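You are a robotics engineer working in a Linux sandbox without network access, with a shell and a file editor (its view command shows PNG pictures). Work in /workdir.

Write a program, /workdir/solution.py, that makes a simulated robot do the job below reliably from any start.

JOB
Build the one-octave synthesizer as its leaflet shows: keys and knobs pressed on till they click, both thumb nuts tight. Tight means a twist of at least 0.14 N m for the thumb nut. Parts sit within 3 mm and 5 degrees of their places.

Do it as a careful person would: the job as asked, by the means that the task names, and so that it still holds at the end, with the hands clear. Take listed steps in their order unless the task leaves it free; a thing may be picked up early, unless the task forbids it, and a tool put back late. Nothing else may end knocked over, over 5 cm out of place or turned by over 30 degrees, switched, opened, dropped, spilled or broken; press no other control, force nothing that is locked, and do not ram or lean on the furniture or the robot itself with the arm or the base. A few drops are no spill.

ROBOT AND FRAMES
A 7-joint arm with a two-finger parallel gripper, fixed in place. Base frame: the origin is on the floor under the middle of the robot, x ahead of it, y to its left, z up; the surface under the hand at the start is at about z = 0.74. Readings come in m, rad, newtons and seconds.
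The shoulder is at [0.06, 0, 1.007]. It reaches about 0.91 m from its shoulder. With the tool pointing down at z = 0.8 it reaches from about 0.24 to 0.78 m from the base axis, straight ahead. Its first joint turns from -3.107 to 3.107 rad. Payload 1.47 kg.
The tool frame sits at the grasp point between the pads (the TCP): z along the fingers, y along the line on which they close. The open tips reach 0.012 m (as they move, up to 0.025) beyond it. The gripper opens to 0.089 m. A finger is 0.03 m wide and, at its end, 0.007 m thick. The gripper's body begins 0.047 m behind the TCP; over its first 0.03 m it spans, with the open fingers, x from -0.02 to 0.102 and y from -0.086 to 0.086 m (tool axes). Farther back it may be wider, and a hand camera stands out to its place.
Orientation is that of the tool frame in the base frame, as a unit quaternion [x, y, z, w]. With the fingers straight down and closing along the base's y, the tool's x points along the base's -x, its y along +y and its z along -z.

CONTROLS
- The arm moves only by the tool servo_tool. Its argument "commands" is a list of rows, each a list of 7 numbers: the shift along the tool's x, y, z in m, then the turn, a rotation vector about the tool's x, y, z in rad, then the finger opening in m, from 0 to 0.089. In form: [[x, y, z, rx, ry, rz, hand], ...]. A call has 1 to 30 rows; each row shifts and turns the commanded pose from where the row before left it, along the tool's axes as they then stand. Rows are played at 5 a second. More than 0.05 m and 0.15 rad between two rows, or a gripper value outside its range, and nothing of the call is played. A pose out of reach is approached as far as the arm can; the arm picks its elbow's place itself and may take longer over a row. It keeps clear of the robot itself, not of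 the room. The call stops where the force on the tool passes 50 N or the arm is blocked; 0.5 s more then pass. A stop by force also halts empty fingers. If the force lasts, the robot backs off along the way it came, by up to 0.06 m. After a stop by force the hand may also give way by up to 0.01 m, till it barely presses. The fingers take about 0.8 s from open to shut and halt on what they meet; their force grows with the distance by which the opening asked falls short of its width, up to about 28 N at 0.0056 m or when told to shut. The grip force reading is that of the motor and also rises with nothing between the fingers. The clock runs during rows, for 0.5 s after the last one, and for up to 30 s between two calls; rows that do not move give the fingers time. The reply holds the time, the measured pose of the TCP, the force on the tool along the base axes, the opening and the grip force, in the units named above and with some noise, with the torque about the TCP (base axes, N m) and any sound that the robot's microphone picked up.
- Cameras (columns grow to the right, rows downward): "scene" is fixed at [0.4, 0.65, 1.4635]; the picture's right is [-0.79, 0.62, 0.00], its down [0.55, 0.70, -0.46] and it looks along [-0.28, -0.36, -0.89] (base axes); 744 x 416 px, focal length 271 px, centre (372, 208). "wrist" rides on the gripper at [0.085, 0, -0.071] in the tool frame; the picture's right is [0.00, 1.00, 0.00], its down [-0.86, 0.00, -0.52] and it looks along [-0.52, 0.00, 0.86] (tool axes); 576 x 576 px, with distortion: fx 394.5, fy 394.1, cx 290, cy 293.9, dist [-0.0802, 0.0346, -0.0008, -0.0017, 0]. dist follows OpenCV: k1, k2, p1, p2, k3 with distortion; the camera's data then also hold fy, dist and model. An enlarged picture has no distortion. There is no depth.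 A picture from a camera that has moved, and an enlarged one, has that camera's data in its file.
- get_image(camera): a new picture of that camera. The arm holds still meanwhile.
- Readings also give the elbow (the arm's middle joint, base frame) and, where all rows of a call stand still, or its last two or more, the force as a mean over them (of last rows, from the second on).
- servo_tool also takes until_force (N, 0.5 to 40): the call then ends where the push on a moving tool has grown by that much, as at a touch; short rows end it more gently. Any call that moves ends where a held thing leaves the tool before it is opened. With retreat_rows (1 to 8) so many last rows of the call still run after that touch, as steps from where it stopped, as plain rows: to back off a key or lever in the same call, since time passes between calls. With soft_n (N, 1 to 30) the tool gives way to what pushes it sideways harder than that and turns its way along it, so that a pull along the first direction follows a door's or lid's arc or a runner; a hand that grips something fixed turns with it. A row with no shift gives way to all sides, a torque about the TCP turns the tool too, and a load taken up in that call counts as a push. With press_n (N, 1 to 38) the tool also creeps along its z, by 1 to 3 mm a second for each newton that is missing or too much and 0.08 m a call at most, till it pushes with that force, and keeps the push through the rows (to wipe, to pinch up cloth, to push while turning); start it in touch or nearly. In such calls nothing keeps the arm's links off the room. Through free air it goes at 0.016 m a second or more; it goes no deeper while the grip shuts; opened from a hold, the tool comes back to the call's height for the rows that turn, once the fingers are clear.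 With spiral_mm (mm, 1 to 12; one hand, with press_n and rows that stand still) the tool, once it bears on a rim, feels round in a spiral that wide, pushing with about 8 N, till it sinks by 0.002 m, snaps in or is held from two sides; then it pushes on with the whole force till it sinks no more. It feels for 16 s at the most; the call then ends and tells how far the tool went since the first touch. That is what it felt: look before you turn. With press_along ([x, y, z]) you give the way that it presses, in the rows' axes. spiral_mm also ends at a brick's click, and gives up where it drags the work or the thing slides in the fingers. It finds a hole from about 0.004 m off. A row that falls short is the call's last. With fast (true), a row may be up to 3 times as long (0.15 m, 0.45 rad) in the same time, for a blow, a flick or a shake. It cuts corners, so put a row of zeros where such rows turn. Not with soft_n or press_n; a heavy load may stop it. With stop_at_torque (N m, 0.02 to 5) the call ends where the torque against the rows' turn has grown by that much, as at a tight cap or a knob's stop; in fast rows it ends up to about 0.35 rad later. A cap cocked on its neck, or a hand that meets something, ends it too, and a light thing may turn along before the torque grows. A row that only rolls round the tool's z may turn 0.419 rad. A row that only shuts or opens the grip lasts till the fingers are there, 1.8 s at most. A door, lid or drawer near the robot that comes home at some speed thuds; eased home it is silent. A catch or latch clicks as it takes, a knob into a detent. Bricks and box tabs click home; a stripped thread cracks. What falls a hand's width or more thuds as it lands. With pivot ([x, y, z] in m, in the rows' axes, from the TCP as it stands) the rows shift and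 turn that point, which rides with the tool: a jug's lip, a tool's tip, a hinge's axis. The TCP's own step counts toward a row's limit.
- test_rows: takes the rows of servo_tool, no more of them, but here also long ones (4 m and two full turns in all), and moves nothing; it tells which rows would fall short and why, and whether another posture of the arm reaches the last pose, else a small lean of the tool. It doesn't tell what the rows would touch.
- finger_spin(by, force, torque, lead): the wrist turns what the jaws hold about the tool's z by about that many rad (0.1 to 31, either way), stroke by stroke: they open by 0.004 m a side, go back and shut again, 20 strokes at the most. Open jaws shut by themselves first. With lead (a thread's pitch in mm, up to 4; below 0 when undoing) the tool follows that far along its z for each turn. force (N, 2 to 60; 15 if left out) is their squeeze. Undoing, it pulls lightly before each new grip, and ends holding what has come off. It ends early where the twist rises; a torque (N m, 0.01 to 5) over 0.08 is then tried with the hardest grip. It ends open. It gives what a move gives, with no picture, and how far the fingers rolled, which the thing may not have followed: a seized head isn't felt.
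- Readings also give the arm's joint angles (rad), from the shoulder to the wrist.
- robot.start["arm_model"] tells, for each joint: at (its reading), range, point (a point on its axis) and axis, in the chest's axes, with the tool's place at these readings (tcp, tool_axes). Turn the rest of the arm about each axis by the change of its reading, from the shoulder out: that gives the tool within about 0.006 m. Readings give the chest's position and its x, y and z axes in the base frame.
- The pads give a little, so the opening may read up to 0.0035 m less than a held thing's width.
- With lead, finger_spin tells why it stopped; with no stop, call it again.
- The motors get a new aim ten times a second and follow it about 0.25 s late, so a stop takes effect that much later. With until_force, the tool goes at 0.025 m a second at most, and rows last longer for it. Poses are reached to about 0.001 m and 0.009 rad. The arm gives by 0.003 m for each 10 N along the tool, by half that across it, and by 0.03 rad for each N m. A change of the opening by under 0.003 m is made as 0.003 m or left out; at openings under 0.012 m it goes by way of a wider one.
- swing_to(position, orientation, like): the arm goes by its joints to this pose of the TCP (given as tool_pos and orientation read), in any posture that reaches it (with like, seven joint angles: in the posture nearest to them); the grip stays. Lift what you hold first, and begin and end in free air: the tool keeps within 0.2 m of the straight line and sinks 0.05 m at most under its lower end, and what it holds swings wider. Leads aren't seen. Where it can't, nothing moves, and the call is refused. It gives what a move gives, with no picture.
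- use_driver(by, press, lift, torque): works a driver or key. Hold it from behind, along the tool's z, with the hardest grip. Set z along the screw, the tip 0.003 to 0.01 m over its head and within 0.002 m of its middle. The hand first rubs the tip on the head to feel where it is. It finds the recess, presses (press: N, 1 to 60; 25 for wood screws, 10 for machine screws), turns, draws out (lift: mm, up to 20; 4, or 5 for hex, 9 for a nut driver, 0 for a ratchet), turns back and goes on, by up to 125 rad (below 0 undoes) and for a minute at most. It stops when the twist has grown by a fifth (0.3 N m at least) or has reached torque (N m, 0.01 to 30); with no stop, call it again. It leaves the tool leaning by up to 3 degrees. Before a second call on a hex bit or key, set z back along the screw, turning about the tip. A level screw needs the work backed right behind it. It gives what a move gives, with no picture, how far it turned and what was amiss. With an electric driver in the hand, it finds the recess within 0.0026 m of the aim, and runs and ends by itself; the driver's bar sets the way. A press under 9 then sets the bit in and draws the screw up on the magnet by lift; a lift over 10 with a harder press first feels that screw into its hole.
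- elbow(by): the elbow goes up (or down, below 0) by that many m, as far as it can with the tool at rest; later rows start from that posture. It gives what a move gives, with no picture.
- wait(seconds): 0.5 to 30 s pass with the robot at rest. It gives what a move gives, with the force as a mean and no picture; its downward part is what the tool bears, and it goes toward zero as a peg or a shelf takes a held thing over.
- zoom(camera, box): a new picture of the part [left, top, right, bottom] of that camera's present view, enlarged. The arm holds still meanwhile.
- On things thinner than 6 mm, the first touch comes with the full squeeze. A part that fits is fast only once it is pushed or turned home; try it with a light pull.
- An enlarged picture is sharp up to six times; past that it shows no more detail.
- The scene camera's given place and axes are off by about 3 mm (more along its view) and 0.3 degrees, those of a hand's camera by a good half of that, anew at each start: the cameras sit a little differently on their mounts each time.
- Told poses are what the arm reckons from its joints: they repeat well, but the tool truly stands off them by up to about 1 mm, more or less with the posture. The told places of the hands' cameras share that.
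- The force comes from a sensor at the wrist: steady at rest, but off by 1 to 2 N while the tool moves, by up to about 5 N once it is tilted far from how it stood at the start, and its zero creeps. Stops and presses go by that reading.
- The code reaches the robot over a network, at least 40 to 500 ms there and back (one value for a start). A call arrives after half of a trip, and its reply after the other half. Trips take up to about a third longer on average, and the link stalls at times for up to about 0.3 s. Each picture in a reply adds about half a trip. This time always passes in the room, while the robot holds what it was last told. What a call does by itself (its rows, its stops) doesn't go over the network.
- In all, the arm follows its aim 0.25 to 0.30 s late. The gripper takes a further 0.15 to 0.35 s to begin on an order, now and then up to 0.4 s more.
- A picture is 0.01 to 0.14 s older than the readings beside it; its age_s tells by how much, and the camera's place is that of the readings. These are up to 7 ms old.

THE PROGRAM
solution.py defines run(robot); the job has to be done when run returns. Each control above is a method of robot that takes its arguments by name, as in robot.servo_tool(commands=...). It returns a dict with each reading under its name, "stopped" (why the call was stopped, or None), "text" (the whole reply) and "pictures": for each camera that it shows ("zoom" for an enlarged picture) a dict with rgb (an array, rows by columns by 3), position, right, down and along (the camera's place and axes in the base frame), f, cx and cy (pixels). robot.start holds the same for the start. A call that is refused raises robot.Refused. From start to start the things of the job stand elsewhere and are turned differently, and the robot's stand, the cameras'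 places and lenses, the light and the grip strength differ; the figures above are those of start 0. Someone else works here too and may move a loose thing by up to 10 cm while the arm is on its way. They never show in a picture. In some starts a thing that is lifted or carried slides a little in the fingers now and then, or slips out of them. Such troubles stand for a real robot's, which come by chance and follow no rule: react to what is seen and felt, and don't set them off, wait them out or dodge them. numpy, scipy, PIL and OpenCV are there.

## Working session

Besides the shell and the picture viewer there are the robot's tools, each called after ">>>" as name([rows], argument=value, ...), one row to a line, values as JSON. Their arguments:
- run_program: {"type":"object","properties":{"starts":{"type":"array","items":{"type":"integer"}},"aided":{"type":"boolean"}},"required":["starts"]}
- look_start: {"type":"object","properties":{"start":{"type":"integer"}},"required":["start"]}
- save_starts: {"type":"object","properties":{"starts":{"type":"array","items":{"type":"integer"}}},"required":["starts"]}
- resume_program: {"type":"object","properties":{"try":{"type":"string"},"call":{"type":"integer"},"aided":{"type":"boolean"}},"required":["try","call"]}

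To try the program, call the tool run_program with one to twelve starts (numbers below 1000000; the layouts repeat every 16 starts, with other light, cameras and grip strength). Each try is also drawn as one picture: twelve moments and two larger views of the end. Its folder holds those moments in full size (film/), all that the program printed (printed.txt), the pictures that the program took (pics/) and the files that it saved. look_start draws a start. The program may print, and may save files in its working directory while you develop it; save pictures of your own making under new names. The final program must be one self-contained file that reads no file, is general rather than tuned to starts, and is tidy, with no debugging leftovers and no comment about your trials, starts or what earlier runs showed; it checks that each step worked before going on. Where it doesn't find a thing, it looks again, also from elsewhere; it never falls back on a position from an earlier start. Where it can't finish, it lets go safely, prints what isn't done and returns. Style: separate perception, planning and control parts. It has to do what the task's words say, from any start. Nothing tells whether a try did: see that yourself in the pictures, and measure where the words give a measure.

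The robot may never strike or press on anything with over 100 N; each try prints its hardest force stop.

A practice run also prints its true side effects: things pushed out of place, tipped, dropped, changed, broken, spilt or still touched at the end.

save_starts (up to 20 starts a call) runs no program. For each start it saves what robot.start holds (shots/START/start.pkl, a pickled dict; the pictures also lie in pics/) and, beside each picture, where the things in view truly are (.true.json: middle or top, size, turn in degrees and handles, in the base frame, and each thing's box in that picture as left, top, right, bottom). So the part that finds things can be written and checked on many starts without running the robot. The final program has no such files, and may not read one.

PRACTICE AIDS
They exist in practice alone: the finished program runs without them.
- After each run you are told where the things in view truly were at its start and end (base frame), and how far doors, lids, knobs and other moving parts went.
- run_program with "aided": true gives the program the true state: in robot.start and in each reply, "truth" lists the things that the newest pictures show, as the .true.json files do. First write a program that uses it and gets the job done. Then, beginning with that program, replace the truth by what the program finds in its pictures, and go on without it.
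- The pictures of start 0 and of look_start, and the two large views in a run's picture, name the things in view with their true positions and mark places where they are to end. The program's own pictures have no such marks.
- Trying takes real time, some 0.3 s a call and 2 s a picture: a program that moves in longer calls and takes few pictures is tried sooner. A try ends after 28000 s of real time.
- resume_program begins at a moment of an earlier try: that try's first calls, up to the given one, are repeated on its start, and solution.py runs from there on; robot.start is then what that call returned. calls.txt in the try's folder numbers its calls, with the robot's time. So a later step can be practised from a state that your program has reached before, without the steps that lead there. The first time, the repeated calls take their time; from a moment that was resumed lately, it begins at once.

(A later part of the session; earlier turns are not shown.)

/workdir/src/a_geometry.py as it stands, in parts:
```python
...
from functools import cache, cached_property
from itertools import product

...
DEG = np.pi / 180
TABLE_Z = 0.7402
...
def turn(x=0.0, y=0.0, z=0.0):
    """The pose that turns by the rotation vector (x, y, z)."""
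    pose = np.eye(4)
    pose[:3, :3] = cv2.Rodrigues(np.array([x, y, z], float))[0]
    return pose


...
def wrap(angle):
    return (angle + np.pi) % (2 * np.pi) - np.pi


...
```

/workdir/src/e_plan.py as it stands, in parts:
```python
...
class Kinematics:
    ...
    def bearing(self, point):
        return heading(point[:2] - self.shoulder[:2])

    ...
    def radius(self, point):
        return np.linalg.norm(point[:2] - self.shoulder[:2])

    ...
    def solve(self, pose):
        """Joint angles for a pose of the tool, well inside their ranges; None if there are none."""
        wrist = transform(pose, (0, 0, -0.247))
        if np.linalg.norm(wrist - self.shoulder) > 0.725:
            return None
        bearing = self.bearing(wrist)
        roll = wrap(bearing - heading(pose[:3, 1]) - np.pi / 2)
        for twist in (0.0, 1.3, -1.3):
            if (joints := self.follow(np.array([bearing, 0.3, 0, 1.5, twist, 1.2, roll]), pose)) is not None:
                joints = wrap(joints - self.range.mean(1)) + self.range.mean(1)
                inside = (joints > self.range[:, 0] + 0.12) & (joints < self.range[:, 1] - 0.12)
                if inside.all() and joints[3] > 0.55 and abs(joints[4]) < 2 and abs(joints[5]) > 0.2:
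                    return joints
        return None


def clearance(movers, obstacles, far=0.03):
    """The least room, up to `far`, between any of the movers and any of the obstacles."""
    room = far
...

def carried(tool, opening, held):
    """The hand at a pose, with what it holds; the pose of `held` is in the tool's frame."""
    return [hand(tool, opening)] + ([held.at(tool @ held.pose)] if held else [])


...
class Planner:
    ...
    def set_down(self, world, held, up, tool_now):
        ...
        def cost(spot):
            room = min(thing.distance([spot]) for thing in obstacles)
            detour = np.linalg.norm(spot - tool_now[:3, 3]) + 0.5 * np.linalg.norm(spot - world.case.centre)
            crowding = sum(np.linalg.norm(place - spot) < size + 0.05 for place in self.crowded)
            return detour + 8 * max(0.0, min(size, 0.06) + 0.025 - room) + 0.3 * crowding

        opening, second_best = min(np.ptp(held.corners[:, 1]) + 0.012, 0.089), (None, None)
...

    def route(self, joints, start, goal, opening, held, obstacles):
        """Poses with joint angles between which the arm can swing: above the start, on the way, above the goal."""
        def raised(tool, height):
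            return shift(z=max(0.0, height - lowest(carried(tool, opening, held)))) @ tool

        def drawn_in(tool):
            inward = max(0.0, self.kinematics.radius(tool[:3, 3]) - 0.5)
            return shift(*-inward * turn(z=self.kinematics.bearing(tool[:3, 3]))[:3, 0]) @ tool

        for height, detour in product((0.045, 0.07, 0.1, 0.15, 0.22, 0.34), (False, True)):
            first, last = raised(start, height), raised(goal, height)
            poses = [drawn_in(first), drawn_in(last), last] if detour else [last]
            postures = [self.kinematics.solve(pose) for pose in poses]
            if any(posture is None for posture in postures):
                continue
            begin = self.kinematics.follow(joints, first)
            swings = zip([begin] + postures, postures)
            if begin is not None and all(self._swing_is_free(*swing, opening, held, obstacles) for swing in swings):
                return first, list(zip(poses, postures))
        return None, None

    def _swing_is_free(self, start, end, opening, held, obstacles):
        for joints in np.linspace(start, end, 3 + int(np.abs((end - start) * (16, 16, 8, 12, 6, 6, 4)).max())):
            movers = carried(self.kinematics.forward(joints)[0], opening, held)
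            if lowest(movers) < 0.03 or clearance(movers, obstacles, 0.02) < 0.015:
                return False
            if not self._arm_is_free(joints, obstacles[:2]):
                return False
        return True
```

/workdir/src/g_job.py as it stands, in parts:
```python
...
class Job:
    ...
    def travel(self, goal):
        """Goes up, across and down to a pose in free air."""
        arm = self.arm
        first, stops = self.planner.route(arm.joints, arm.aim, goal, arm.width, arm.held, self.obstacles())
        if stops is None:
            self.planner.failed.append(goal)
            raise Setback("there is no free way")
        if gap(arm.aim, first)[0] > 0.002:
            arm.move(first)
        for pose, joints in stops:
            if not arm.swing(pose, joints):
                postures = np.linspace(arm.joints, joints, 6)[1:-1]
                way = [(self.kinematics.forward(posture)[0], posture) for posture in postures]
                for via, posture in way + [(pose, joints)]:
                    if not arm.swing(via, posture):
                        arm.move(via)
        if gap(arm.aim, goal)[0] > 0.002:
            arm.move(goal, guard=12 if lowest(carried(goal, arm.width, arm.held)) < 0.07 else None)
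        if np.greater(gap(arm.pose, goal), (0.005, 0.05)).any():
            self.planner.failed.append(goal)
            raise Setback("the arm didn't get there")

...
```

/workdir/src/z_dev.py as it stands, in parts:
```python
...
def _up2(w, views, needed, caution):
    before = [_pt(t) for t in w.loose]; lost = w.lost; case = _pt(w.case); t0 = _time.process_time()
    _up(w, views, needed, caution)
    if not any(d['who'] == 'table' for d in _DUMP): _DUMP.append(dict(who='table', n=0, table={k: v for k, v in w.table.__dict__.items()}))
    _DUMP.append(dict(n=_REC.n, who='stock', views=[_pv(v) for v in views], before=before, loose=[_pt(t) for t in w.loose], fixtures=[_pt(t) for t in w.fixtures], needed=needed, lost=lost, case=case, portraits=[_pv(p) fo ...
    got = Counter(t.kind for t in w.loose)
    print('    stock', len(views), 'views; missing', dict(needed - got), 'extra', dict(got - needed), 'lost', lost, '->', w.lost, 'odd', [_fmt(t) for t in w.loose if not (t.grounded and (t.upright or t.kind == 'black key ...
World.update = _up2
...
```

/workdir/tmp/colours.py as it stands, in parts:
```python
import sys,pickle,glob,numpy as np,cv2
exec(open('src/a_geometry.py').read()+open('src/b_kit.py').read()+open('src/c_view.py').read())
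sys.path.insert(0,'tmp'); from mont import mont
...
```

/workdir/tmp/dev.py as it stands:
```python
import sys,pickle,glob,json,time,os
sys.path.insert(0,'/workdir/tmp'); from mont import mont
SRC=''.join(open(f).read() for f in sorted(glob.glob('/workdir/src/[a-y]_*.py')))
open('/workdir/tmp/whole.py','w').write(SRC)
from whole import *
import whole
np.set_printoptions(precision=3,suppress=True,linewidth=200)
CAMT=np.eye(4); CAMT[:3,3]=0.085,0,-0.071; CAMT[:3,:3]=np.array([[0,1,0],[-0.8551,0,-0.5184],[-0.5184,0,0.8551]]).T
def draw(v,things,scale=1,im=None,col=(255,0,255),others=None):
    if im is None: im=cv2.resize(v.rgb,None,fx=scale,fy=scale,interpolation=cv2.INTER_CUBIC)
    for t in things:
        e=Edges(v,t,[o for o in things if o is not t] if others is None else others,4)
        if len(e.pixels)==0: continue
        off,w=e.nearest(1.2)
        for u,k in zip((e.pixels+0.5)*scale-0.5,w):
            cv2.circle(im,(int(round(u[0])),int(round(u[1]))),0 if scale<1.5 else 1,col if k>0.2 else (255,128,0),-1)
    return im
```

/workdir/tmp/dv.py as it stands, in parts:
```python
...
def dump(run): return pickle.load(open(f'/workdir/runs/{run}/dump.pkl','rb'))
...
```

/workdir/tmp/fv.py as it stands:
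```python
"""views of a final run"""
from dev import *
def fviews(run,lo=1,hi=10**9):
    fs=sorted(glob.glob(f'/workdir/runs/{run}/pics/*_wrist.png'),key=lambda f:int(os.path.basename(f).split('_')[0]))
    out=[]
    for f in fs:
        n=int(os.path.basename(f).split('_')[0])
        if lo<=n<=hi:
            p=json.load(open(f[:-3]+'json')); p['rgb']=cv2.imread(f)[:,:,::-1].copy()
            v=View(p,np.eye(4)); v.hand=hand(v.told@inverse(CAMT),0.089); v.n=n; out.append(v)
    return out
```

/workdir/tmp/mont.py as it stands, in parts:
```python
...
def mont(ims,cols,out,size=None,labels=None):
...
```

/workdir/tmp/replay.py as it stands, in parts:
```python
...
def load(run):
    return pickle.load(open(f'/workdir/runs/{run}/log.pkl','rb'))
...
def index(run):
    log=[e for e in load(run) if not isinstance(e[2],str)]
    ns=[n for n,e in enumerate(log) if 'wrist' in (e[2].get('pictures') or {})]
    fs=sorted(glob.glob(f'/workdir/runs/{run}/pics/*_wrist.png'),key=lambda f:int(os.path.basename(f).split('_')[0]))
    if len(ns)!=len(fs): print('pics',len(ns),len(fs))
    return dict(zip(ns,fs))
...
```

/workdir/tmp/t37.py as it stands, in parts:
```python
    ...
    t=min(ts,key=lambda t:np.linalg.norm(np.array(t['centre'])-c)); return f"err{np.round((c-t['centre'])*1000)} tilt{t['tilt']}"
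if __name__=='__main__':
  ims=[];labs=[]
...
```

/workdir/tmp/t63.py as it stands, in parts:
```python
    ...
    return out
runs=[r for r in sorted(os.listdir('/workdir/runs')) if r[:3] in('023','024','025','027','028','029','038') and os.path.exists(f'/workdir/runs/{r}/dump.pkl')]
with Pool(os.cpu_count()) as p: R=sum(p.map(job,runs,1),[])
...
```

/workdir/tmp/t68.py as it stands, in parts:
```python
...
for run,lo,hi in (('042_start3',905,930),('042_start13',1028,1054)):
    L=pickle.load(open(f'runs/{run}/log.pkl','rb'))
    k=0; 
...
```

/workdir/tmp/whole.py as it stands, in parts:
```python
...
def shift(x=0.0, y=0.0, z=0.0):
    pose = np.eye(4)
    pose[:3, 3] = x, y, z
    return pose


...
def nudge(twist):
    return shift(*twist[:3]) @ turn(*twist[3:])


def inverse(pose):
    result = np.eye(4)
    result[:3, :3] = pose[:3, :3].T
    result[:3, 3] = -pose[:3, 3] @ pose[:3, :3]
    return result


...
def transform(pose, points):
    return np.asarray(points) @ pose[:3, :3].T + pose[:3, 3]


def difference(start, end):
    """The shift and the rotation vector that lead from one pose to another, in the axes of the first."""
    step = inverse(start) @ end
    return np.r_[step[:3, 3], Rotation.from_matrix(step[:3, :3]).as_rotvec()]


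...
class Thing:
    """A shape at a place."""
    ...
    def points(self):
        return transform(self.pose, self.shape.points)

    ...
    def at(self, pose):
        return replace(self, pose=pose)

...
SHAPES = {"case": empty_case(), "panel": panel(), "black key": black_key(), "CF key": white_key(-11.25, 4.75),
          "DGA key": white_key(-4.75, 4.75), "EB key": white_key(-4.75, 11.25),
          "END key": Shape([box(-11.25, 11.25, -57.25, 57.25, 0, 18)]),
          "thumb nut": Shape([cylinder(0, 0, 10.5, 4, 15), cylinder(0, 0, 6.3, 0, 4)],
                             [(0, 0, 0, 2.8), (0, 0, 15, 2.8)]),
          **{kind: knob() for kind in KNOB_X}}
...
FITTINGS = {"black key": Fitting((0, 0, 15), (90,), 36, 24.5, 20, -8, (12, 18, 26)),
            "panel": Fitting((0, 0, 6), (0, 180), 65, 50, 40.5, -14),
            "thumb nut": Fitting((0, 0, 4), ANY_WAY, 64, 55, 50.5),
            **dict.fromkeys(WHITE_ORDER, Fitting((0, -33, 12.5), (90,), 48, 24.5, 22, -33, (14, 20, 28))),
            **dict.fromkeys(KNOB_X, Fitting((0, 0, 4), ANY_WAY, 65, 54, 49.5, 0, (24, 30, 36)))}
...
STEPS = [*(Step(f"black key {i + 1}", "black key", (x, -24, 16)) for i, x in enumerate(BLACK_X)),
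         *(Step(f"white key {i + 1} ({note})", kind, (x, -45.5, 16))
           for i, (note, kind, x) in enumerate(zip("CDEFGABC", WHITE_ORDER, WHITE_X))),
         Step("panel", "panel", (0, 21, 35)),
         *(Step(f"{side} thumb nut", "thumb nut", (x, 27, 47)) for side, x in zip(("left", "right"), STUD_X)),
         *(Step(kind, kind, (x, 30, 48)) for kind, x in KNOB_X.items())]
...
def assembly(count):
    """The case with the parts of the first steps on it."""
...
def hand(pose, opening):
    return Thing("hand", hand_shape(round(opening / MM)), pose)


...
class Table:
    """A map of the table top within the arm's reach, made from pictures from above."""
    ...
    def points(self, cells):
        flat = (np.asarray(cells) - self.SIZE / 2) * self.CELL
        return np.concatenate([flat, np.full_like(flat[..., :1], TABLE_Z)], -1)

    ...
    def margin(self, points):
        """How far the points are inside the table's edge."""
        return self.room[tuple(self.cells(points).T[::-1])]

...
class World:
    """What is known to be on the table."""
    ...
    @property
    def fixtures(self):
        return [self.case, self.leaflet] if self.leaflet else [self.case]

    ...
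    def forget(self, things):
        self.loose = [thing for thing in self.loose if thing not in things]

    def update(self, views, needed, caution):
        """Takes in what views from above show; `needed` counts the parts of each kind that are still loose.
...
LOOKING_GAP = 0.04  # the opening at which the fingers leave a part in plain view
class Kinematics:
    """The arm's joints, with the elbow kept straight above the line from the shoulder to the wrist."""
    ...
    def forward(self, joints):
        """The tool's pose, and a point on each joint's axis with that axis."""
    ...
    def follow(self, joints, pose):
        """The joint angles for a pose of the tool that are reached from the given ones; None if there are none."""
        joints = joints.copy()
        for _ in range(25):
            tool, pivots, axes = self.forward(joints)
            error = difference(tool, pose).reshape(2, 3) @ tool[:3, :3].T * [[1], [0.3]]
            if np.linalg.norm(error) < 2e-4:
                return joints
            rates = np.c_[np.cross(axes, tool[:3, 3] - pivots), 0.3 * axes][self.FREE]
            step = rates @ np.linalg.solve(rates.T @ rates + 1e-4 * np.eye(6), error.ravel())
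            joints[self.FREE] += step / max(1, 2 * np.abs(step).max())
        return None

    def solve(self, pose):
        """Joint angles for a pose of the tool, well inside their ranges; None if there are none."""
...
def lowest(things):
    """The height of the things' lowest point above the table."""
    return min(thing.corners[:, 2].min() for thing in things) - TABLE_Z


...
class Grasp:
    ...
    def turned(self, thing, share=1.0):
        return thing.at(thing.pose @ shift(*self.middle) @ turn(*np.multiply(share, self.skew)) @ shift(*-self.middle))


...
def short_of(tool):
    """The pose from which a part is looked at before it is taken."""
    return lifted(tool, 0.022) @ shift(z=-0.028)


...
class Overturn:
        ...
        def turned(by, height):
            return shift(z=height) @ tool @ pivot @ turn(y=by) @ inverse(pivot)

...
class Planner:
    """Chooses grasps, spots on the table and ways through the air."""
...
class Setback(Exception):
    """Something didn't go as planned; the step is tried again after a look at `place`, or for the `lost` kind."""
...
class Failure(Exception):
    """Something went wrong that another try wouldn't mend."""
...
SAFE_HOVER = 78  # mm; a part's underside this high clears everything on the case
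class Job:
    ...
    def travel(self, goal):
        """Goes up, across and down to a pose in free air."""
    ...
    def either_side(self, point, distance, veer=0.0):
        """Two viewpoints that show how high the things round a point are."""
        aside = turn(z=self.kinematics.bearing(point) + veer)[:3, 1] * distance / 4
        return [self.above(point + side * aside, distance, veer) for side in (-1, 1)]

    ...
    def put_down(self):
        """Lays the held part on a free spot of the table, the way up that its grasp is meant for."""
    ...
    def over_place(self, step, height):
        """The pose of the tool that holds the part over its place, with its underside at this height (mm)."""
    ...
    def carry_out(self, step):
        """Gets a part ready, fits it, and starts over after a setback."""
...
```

```bash
cd /workdir/tmp && cat > plan_sim.py <<'E'
"""offline planning simulator on worlds from dev runs"""
from dev import *
def worlds():
    out={}
    for r in sorted(glob.glob('/workdir/runs/056_*')+glob.glob('/workdir/runs/028_*')+glob.glob('/workdir/runs/029_*')+glob.glob('/workdir/runs/027_*')):
        if os.path.exists(r+'/dump.pkl'): out[int(r.split('start')[-1])%16]=r
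    return dict(sorted(out.items()))
def load_world(r):
    D=pickle.load(open(r+'/dump.pkl','rb')); L=pickle.load(open(r+'/log.pkl','rb'))
    table=Table.__new__(Table); table.__dict__.update(next(d for d in D if d['who']=='table')['table'])
    st=[d for d in D if d['who']=='stock']; st=next((d for d in st if len(d['loose'])==20),st[0])
    case=Thing('case',assembly(0),st['fixtures'][0][2])
    w=World(table,case); w.loose=[Thing(k,SHAPES[k],p) for k,_,p,_ in st['loose']]
    return w,L[0][2]
class FakeArm:
    def __init__(s,kin,joints):
        s.kin=kin; s.joints=np.array(joints); s.aim=kin.forward(s.joints)[0]; s.width=0.089; s.held=None; s.camera=CAMT; s.trace=[]; s.calls=0
    pose=property(lambda s:s.aim)
    def rec(s,tools):
        if s.held: s.trace[-1]['pts']+= [np.r_[transform(t,s.held.centre),lowest([s.held.at(t@s.held.pose)])] for t in tools]
    def move(s,*poses,**k):
        s.calls+=1
        for p in poses:
            d=difference(s.aim,p); n=2+int(np.linalg.norm(d[:3])/0.005+np.linalg.norm(d[3:])/0.05)
            tools=[s.aim@nudge(d*u) for u in np.linspace(0,1,n)]; s.rec(tools)
            for t in tools[::4]+[p]:
                j=s.kin.follow(s.joints,t)
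                if j is not None: s.joints=j
            s.aim=p
        return True
    def rise(s,h,guard=None): return s.move(shift(z=h)@s.aim)
    def swing(s,pose,joints):
        s.calls+=1
        s.rec([s.kin.forward(j)[0] for j in np.linspace(s.joints,joints,40)]); s.joints=joints; s.aim=pose; return True
    def grip(s,o): s.width=o if not s.held else s.width
    def release(s,slack): s.held=None; s.width=min(s.width+slack,0.089)
    def look(s): return None
class SimJob(Job):
    def __init__(s,r):
        s.world,start=load_world(r); s.kinematics=Kinematics(start); s.planner=Planner(s.kinematics,CAMT)
        s.arm=FakeArm(s.kinematics,start['joint angles']); s.grasp=None; s.lookouts=[]; s.done=0; s.troubles=[]
    def pick(s,thing,grasp):
        a=s.arm; a.grip(max(grasp.opening,LOOKING_GAP)); s.travel(short_of(grasp.pose(thing)))
        tool=grasp.pose(thing); a.move(tool); a.width=grasp.width; s.world.forget([thing])
        s.grasp=grasp; t=grasp.turned(thing); a.held=t.at(inverse(tool)@t.pose); a.trace.append(dict(kind=thing.kind,step=s.done,fit=grasp.up is None,pts=[])); a.rise(0.035); return True
    def fit_part(s,step):
        s.travel(s.over_place(step,SAFE_HOVER)); s.arm.move(s.over_place(step,FITTINGS[step.kind].hover)); s.arm.release(0.006); s.arm.rise(0.04)
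    def recover(s,setback,attempt):
        s.troubles.append(str(setback))
        if attempt>8: raise Failure('stuck')
        if s.arm.held: s.put_down()
    def run(s):
        for step in STEPS:
            s.look()
            s.carry_out(step); s.done+=1; s.world.case=replace(s.world.case,shape=assembly(s.done))
    def look(s):
        s.arm.width=0.089
        for t in s.either_side(s.world.case.centre,0.32)[1:]:
            if t is not None:
                s.arm.aim=t; s.arm.joints=s.kinematics.solve(t)
def exposure(table,pts):
    """mean chance of the floor for a part that is let go somewhere on its way"""
    p=np.array(pts); ds=np.linalg.norm(np.diff(p[:,:3],axis=0),axis=1); m=table.margin(p[1:,:3]); h=np.maximum(p[1:,3],0)
    risk=np.exp(-m/(0.01+0.3*h))
    return (risk*ds).sum(),ds.sum(),m.min(),h.max()
if __name__=='__main__':
    import io,contextlib
    tag=sys.argv[1]; sel=[int(a) for a in sys.argv[2:]]; res={}
    for lay,r in worlds().items():
        if sel and lay not in sel: continue
        t0=time.process_time(); j=SimJob(r); err=''
        try:
            with contextlib.redirect_stdout(io.StringIO()): j.run()
        except Failure as e: err=str(e)
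        ex=np.array([exposure(j.world.table,t['pts']) for t in j.arm.trace])
        res[lay]=(j.arm.trace,j.world.table.points(j.world.table.outline),j.world.case.corners,ex)
        print(lay,'carries',len(ex),'risk %.3f len %.1f'%(ex[:,0].sum(),ex[:,1].sum()),'off-table',(ex[:,2]<0.005).sum(),'hmax %.2f'%ex[:,3].max(),'calls',j.arm.calls,'cpu %.0f'%(time.process_time()-t0),j.troubles,err,flush=True)
    pickle.dump(res,open(f'/workdir/tmp/sim_{tag}.pkl','wb'))
E
python3 -c "
from plan_sim import *
print({k:v[-13:] for k,v in worlds().items()})"
export OMP_NUM_THREADS=1 OPENBLAS_NUM_THREADS=1; (timeout 500 python3 plan_sim.py a0 0 1 2 3 4 5 6 7 > a0.txt 2>&1 & timeout 500 python3 plan_sim.py a1 8 9 10 11 12 13 14 15 > a1.txt 2>&1; wait); cat a0.txt a1.txt
```

```text
{0: '028_start1072', 1: '028_start1073', 2: '029_start1074', 3: '029_start1075', 4: '056_start3172', 5: '056_start3157', 6: '056_start3158', 7: '028_start1063', 8: '029_start1080', 9: '056_start3065', 10: '056_start3114', 11: '056_start3163', 12: '056_start3196', 13: '028_start1069', 14: '028_start1070', 15: '056_start3199'}
0 carries 30 risk 0.076 len 10.3 off-table 0 hmax 0.15 calls 242 cpu 17 [] 
1 carries 29 risk 0.213 len 10.2 off-table 0 hmax 0.15 calls 224 cpu 13 [] 
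2 carries 30 risk 0.462 len 12.5 off-table 1 hmax 0.34 calls 242 cpu 17 [] 
3 carries 27 risk 0.221 len 10.2 off-table 0 hmax 0.15 calls 213 cpu 11 [] 
4 carries 28 risk 0.263 len 10.1 off-table 1 hmax 0.15 calls 216 cpu 13 [] 
5 carries 31 risk 0.179 len 11.0 off-table 0 hmax 0.15 calls 249 cpu 15 [] 
6 carries 16 risk 0.357 len 5.6 off-table 1 hmax 0.15 calls 130 cpu 11 ['there is no free way', 'no CF key is in sight', 'no CF key is in sight', 'no CF key is in sight', 'no CF key is in sight', 'no CF key is in sight', 'no CF key is in sight', 'no CF key is in sight', 'no CF key is in sight', 'no CF key is in sight'] stuck
7 carries 32 risk 0.355 len 12.5 off-table 1 hmax 0.15 calls 262 cpu 15 [] 
8 carries 30 risk 0.389 len 10.6 off-table 1 hmax 0.12 calls 241 cpu 21 [] 
9 carries 28 risk 0.257 len 10.3 off-table 0 hmax 0.24 calls 223 cpu 13 [] 
10 carries 27 risk 0.254 len 10.6 off-table 0 hmax 0.15 calls 210 cpu 12 [] 
11 carries 29 risk 0.226 len 10.5 off-table 1 hmax 0.22 calls 230 cpu 14 ['there is no free way'] 
12 carries 26 risk 0.160 len 10.2 off-table 0 hmax 0.15 calls 206 cpu 13 [] 
13 carries 27 risk 0.250 len 9.8 off-table 1 hmax 0.15 calls 217 cpu 11 [] 
14 carries 28 risk 0.199 len 10.2 off-table 0 hmax 0.15 calls 214 cpu 13 ['there is no free way'] 
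15 carries 29 risk 0.458 len 12.4 off-table 0 hmax 0.35 calls 239 cpu 13 [] 
```

```bash
cd /workdir/tmp && cat > plan_draw.py <<'E'
from dev import *
res={}
for t in sys.argv[2:]: res.update(pickle.load(open(f'sim_{t}.pkl','rb')))
ims=[]
for lay in eval(sys.argv[1]):
    trace,outline,case,ex=res[lay]
    im=np.full((500,500,3),255,np.uint8); c=outline[:,:2].mean(0)*0.85
    P=lambda p:tuple(np.int32((250-(p[1]-c[1])*480,250-(p[0]-c[0])*480)).tolist())
    cv2.polylines(im,[np.int32([P(p) for p in outline])],True,(0,120,0),2)
    cv2.polylines(im,[cv2.convexHull(np.int32([P(p) for p in case]))],True,(120,60,0),2)
    for t,e in zip(trace,ex):
        p=np.array(t['pts'])
        for a,b in zip(p,p[1:]):
            h=np.clip(b[3]/0.15,0,1); cv2.line(im,P(a),P(b),(int(255*h),0 if not t['fit'] else 170,int(255*(1-h))),2 if e[0]>0.03 else 1,cv2.LINE_AA)
        cv2.circle(im,P(p[0]),3,(0,0,0),-1)
    ims.append(im)
    print(lay,[(t['kind'][:5],'F' if t['fit'] else 'T',round(e[0],3),round(e[2],2),round(e[3],2)) for t,e in zip(trace,ex.tolist()) if e[0]>0.025])
mont(ims,3,'m.png',None,eval(sys.argv[1]))
E
python3 plan_draw.py "[2,15,6,7,8,4]" a0 a1
```

```text
2 [('black', 'T', 0.2, 0.08, 0.34), ('black', 'T', 0.071, 0.05, 0.15), ('black', 'T', 0.036, 0.08, 0.15), ('blue ', 'F', 0.068, 0.0, 0.08)]
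15 [('black', 'T', 0.339, 0.05, 0.35), ('black', 'T', 0.029, 0.09, 0.15)]
6 [('black', 'T', 0.042, 0.04, 0.1), ('black', 'T', 0.052, 0.07, 0.15), ('black', 'T', 0.23, 0.0, 0.1)]
7 [('black', 'T', 0.076, 0.02, 0.1), ('black', 'T', 0.075, 0.01, 0.1), ('black', 'F', 0.079, 0.0, 0.08), ('black', 'T', 0.028, 0.11, 0.15)]
8 [('black', 'T', 0.049, 0.04, 0.1), ('black', 'T', 0.032, 0.01, 0.05), ('black', 'T', 0.131, 0.0, 0.1), ('CF ke', 'T', 0.115, 0.01, 0.1)]
4 [('black', 'T', 0.095, 0.0, 0.1), ('black', 'T', 0.086, 0.02, 0.15)]
```

View /workdir/tmp/m.png

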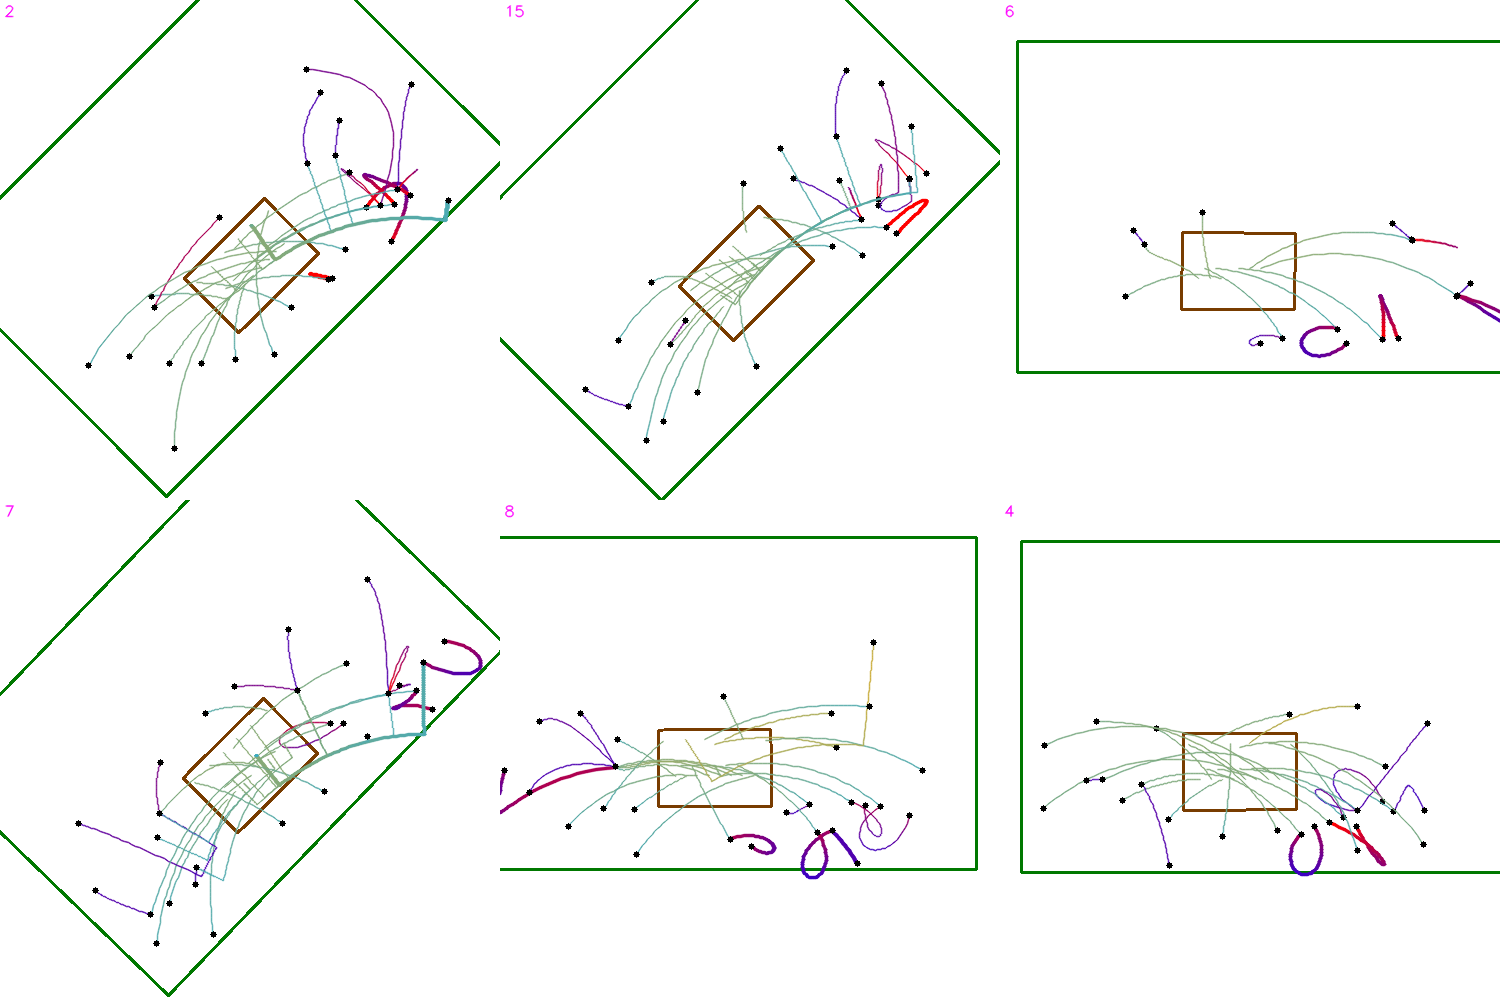

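```bash
cd /workdir && cp -r src bak/src_059 && python3 - <<'E'
p='src/e_plan.py'; s=open(p).read()
def sub(a,b):
    global s
    assert s.count(a)==1,a
    s=s.replace(a,b)
sub('''                joints = wrap(joints - self.range.mean(1)) + self.range.mean(1)
                inside = (joints > self.range[:, 0] + 0.12) & (joints < self.range[:, 1] - 0.12)
                if inside.all() and joints[3] > 0.55 and abs(joints[4]) < 2 and abs(joints[5]) > 0.2:
                    return joints
        return None
''','''                joints = wrap(joints - self.range.mean(1)) + self.range.mean(1)
                if self.allows(joints):
                    return joints
        return None

    def allows(self, joints):
        inside = (joints > self.range[:, 0] + 0.12) & (joints < self.range[:, 1] - 0.12)
        return inside.all() and joints[3] > 0.55 and abs(joints[4]) < 2 and abs(joints[5]) > 0.2
''')
a=s.index('    def route(self'); b=s.index('    def _swing_is_free')
s=s[:a]+'''    def route(self, joints, start, goal, opening, held, world):
        """Poses with joint angles between which the arm can swing: above the start, on the way, above the goal.

        A held part is kept low and away from the table's edge, so that it stays on the table if it falls.
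        """
        obstacles = world.obstacles() if world else []

        def raised(tool, height):
            return shift(z=max(0.0, height - lowest(carried(tool, opening, held)))) @ tool

        def drawn_in(tool):
            inward = max(0.0, self.kinematics.radius(tool[:3, 3]) - 0.5)
            return shift(*-inward * turn(z=self.kinematics.bearing(tool[:3, 3]))[:3, 0]) @ tool

        def over(spot):
            return lambda tool: shift(*(spot - transform(tool, held.centre))[:2]) @ tool

        def routes(detours):
            for height, detour in product((0.045, 0.07, 0.1, 0.15, 0.22, 0.34), detours):
                first, last = raised(start, height), raised(goal, height)
                poses = [first, detour(first), detour(last), last] if detour else [first, last]
                postures = [self.kinematics.follow(joints, first), *map(self.kinematics.solve, poses[1:])]
                if all(posture is not None for posture in postures):
                    yield list(zip(poses, postures))

        def is_free(stops):
            return all(self._swing_is_free(a, b, opening, held, obstacles) for (_, a), (_, b) in pairwise(stops))

        def hazard(stops):
            swings = [np.linspace(a, b, 3 + int(4 * np.abs(b - a).max())) for (_, a), (_, b) in pairwise(stops)]
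            tools = [start] + [self.kinematics.forward(posture)[0] for posture in np.vstack(swings)] + [goal]
            return fall_hazard(np.array([transform(tool, held.centre) for tool in tools]), world.table)

        plain = next(filter(is_free, routes([None, drawn_in])), None)
        if not held or (plain and hazard(plain) < 0.012):
            return plain
        middle = transform((start + goal) / 2, held.centre)
        spots = [middle] + [middle + 0.12 * turn(z=yaw)[:3, 0] for yaw in np.arange(8) * 45 * DEG]
        choices = list(routes([None, drawn_in] + [over(spot) for spot in spots if world.table.margin(spot) > 0.13]))
        choices += [self._straightened(stops, held) for stops in choices]
        return next(filter(is_free, sorted(choices, key=lambda stops: hazard(stops) + 0.0005 * len(stops))), None)

    def _straightened(self, stops, held):
        """A route with stops put in that keep the held part from swinging out while it is turned."""
        result = stops[:1]
        for (first, begin), (last, end) in pairwise(stops):
            for share in np.linspace(0, 1, 2 + int(np.abs(end - begin).max() / 0.6))[1:-1]:
                joints = begin + share * (end - begin)
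                tool = self.kinematics.forward(joints)[0]
                tool = shift(*transform(first + share * (last - first) - tool, held.centre)) @ tool
                joints = self.kinematics.follow(joints, tool)
                if joints is not None and self.kinematics.allows(joints):
                    result.append((tool, joints))
            result.append((last, end))
        return result

'''+s[b:]
sub('''def carried(tool, opening, held):''','''def fall_hazard(path, table):
    """The length of a part's path, weighted by how likely a fall from there is to end beyond the table's edge."""
    points = (path[1:] + path[:-1]) / 2
    scatter = 0.01 + 0.3 * np.maximum(points[:, 2] - TABLE_Z, 0)
    return np.linalg.norm(np.diff(path, axis=0), axis=1) @ (np.exp(-table.margin(points) / scatter) + 0.3 * scatter)


def carried(tool, opening, held):''')
sub('''            return detour + 8 * max(0.0, min(size, 0.06) + 0.025 - room) + 0.3 * crowding
''','''            brink = max(0.0, 0.14 - world.table.margin(spot))
            return detour + 8 * max(0.0, min(size, 0.06) + 0.025 - room) + 0.3 * crowding + 3 * brink
''')
open(p,'w').write(s)
p='src/a_geometry.py'; s=open(p).read()
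sub('from itertools import product','from itertools import pairwise, product')
open(p,'w').write(s)
p='src/g_job.py'; s=open(p).read()
sub('''        first, stops = self.planner.route(arm.joints, arm.aim, goal, arm.width, arm.held, self.obstacles())
        if stops is None:
            self.planner.failed.append(goal)
            raise Setback("there is no free way")
''','''        route = self.planner.route(arm.joints, arm.aim, goal, arm.width, arm.held, self.world)
        if route is None:
            self.planner.failed.append(goal)
            raise Setback("there is no free way")
        (first, _), *stops = route
''')
open(p,'w').write(s)
E
grep -n "^def transform" -A4 src/a_geometry.py; grep -n "\.route(" src/*.py
cd tmp; export OMP_NUM_THREADS=1 OPENBLAS_NUM_THREADS=1; python3 -c "import dev"; (timeout 550 python3 plan_sim.py b0 0 1 2 3 4 5 6 7 > a0.txt 2>&1 & sleep 1; timeout 550 python3 plan_sim.py b1 8 9 10 11 12 13 14 15 > a1.txt 2>&1; wait); cut -c1-170 a0.txt a1.txt; python3 plan_draw.py "[2,15,6,7,8,4]" b0 b1
```

```text
59:def transform(pose, points):
60-    return np.asarray(points) @ pose[:3, :3].T + pose[:3, 3]
61-
62-
63-def difference(start, end):
src/g_job.py:35:        route = self.planner.route(arm.joints, arm.aim, goal, arm.width, arm.held, self.world)
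0 carries 30 risk 0.060 len 10.2 off-table 0 hmax 0.11 calls 244 cpu 22 [] 
1 carries 29 risk 0.057 len 9.7 off-table 0 hmax 0.09 calls 243 cpu 21 [] 
2 carries 30 risk 0.085 len 10.8 off-table 0 hmax 0.10 calls 257 cpu 23 [] 
3 carries 27 risk 0.067 len 10.2 off-table 0 hmax 0.09 calls 226 cpu 19 [] 
4 carries 28 risk 0.059 len 9.5 off-table 0 hmax 0.11 calls 230 cpu 22 [] 
5 carries 31 risk 0.050 len 10.7 off-table 0 hmax 0.10 calls 256 cpu 19 [] 
6 carries 16 risk 0.035 len 4.6 off-table 0 hmax 0.08 calls 142 cpu 15 ['no CF key is in sight', 'no CF key is in sight', 'no CF key is in sight', 'no CF key is in sight'
7 carries 32 risk 0.109 len 11.8 off-table 0 hmax 0.11 calls 276 cpu 18 [] 
8 carries 30 risk 0.098 len 9.7 off-table 0 hmax 0.10 calls 251 cpu 29 [] 
9 carries 28 risk 0.075 len 9.6 off-table 0 hmax 0.15 calls 228 cpu 15 [] 
10 carries 27 risk 0.067 len 9.8 off-table 0 hmax 0.10 calls 219 cpu 16 [] 
11 carries 29 risk 0.052 len 10.1 off-table 0 hmax 0.22 calls 234 cpu 19 ['there is no free way'] 
12 carries 26 risk 0.055 len 10.0 off-table 0 hmax 0.08 calls 214 cpu 16 [] 
13 carries 27 risk 0.069 len 10.2 off-table 0 hmax 0.15 calls 231 cpu 16 [] 
14 carries 28 risk 0.044 len 9.5 off-table 0 hmax 0.10 calls 229 cpu 20 [] 
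15 carries 29 risk 0.051 len 10.8 off-table 0 hmax 0.15 calls 250 cpu 12 [] 
2 []
15 []
6 []
7 [('black', 'T', 0.042, 0.02, 0.07)]
8 [('black', 'T', 0.033, 0.01, 0.05), ('CF ke', 'T', 0.025, 0.03, 0.09)]
4 []
```

View /workdir/tmp/m.png

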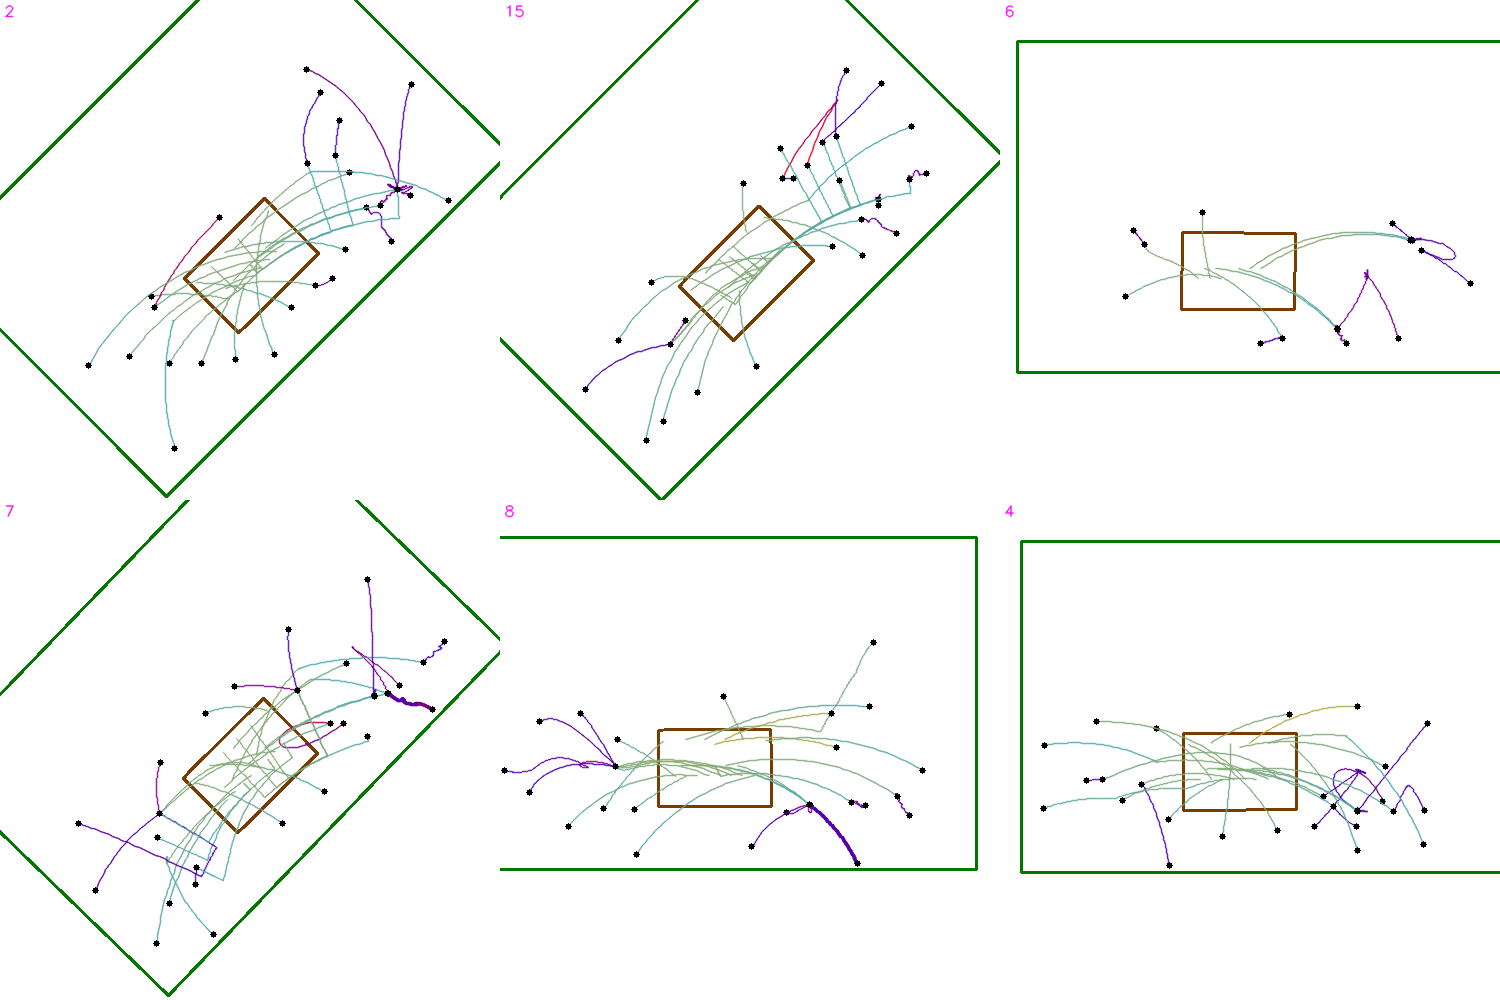

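```bash
cd /workdir; cd tmp; cat > t83.py <<'E'
from fv import *
run=sys.argv[1]
vs=fviews(run,int(sys.argv[2]),int(sys.argv[3]))
low=[v for v in vs if v.hand.pose[2,3]<TABLE_Z+0.12]
print(len(vs),len(low),[ (v.n,*np.round(v.hand.pose[:2,3],2).tolist()) for v in low])
mont([v.rgb for v in low],10,'m.png',152,[v.n for v in low])
E
python3 t83.py 061_start2083 140 1150
```

```text
260 37 [(153, 0.69, 0.18), (160, 0.7, 0.19), (175, 0.67, 0.22), (181, 0.67, 0.21), (311, 0.56, 0.06), (317, 0.57, 0.04), (348, 0.5, 0.05), (354, 0.52, 0.05), (371, 0.56, 0.04), (378, 0.56, 0.04), (383, 0.4, 0.41), (386, 0.4, 0.4), (390, 0.4, 0.4), (413, 0.79, 0.25), (419, 0.81, 0.27), (436, 0.67, 0.22), (442, 0.67, 0.22), (449, 0.43, 0.37), (452, 0.43, 0.37), (456, 0.43, 0.37), (478, 0.71, 0.03), (483, 0.71, 0.03), (495, 0.71, 0.02), (501, 0.71, 0.04), (517, 0.71, 0.04), (524, 0.71, 0.04), (532, 0.45, 0.36), (538, 0.45, 0.35), (688, 0.51, 0.53), (693, 0.52, 0.55), (713, 0.47, 0.57), (719, 0.48, 0.58), (742, 0.72, 0.33), (746, 0.71, 0.33), (751, 0.73, 0.34), (1011, 0.6, 0.47), (1034, 0.5, 0.54)]
```

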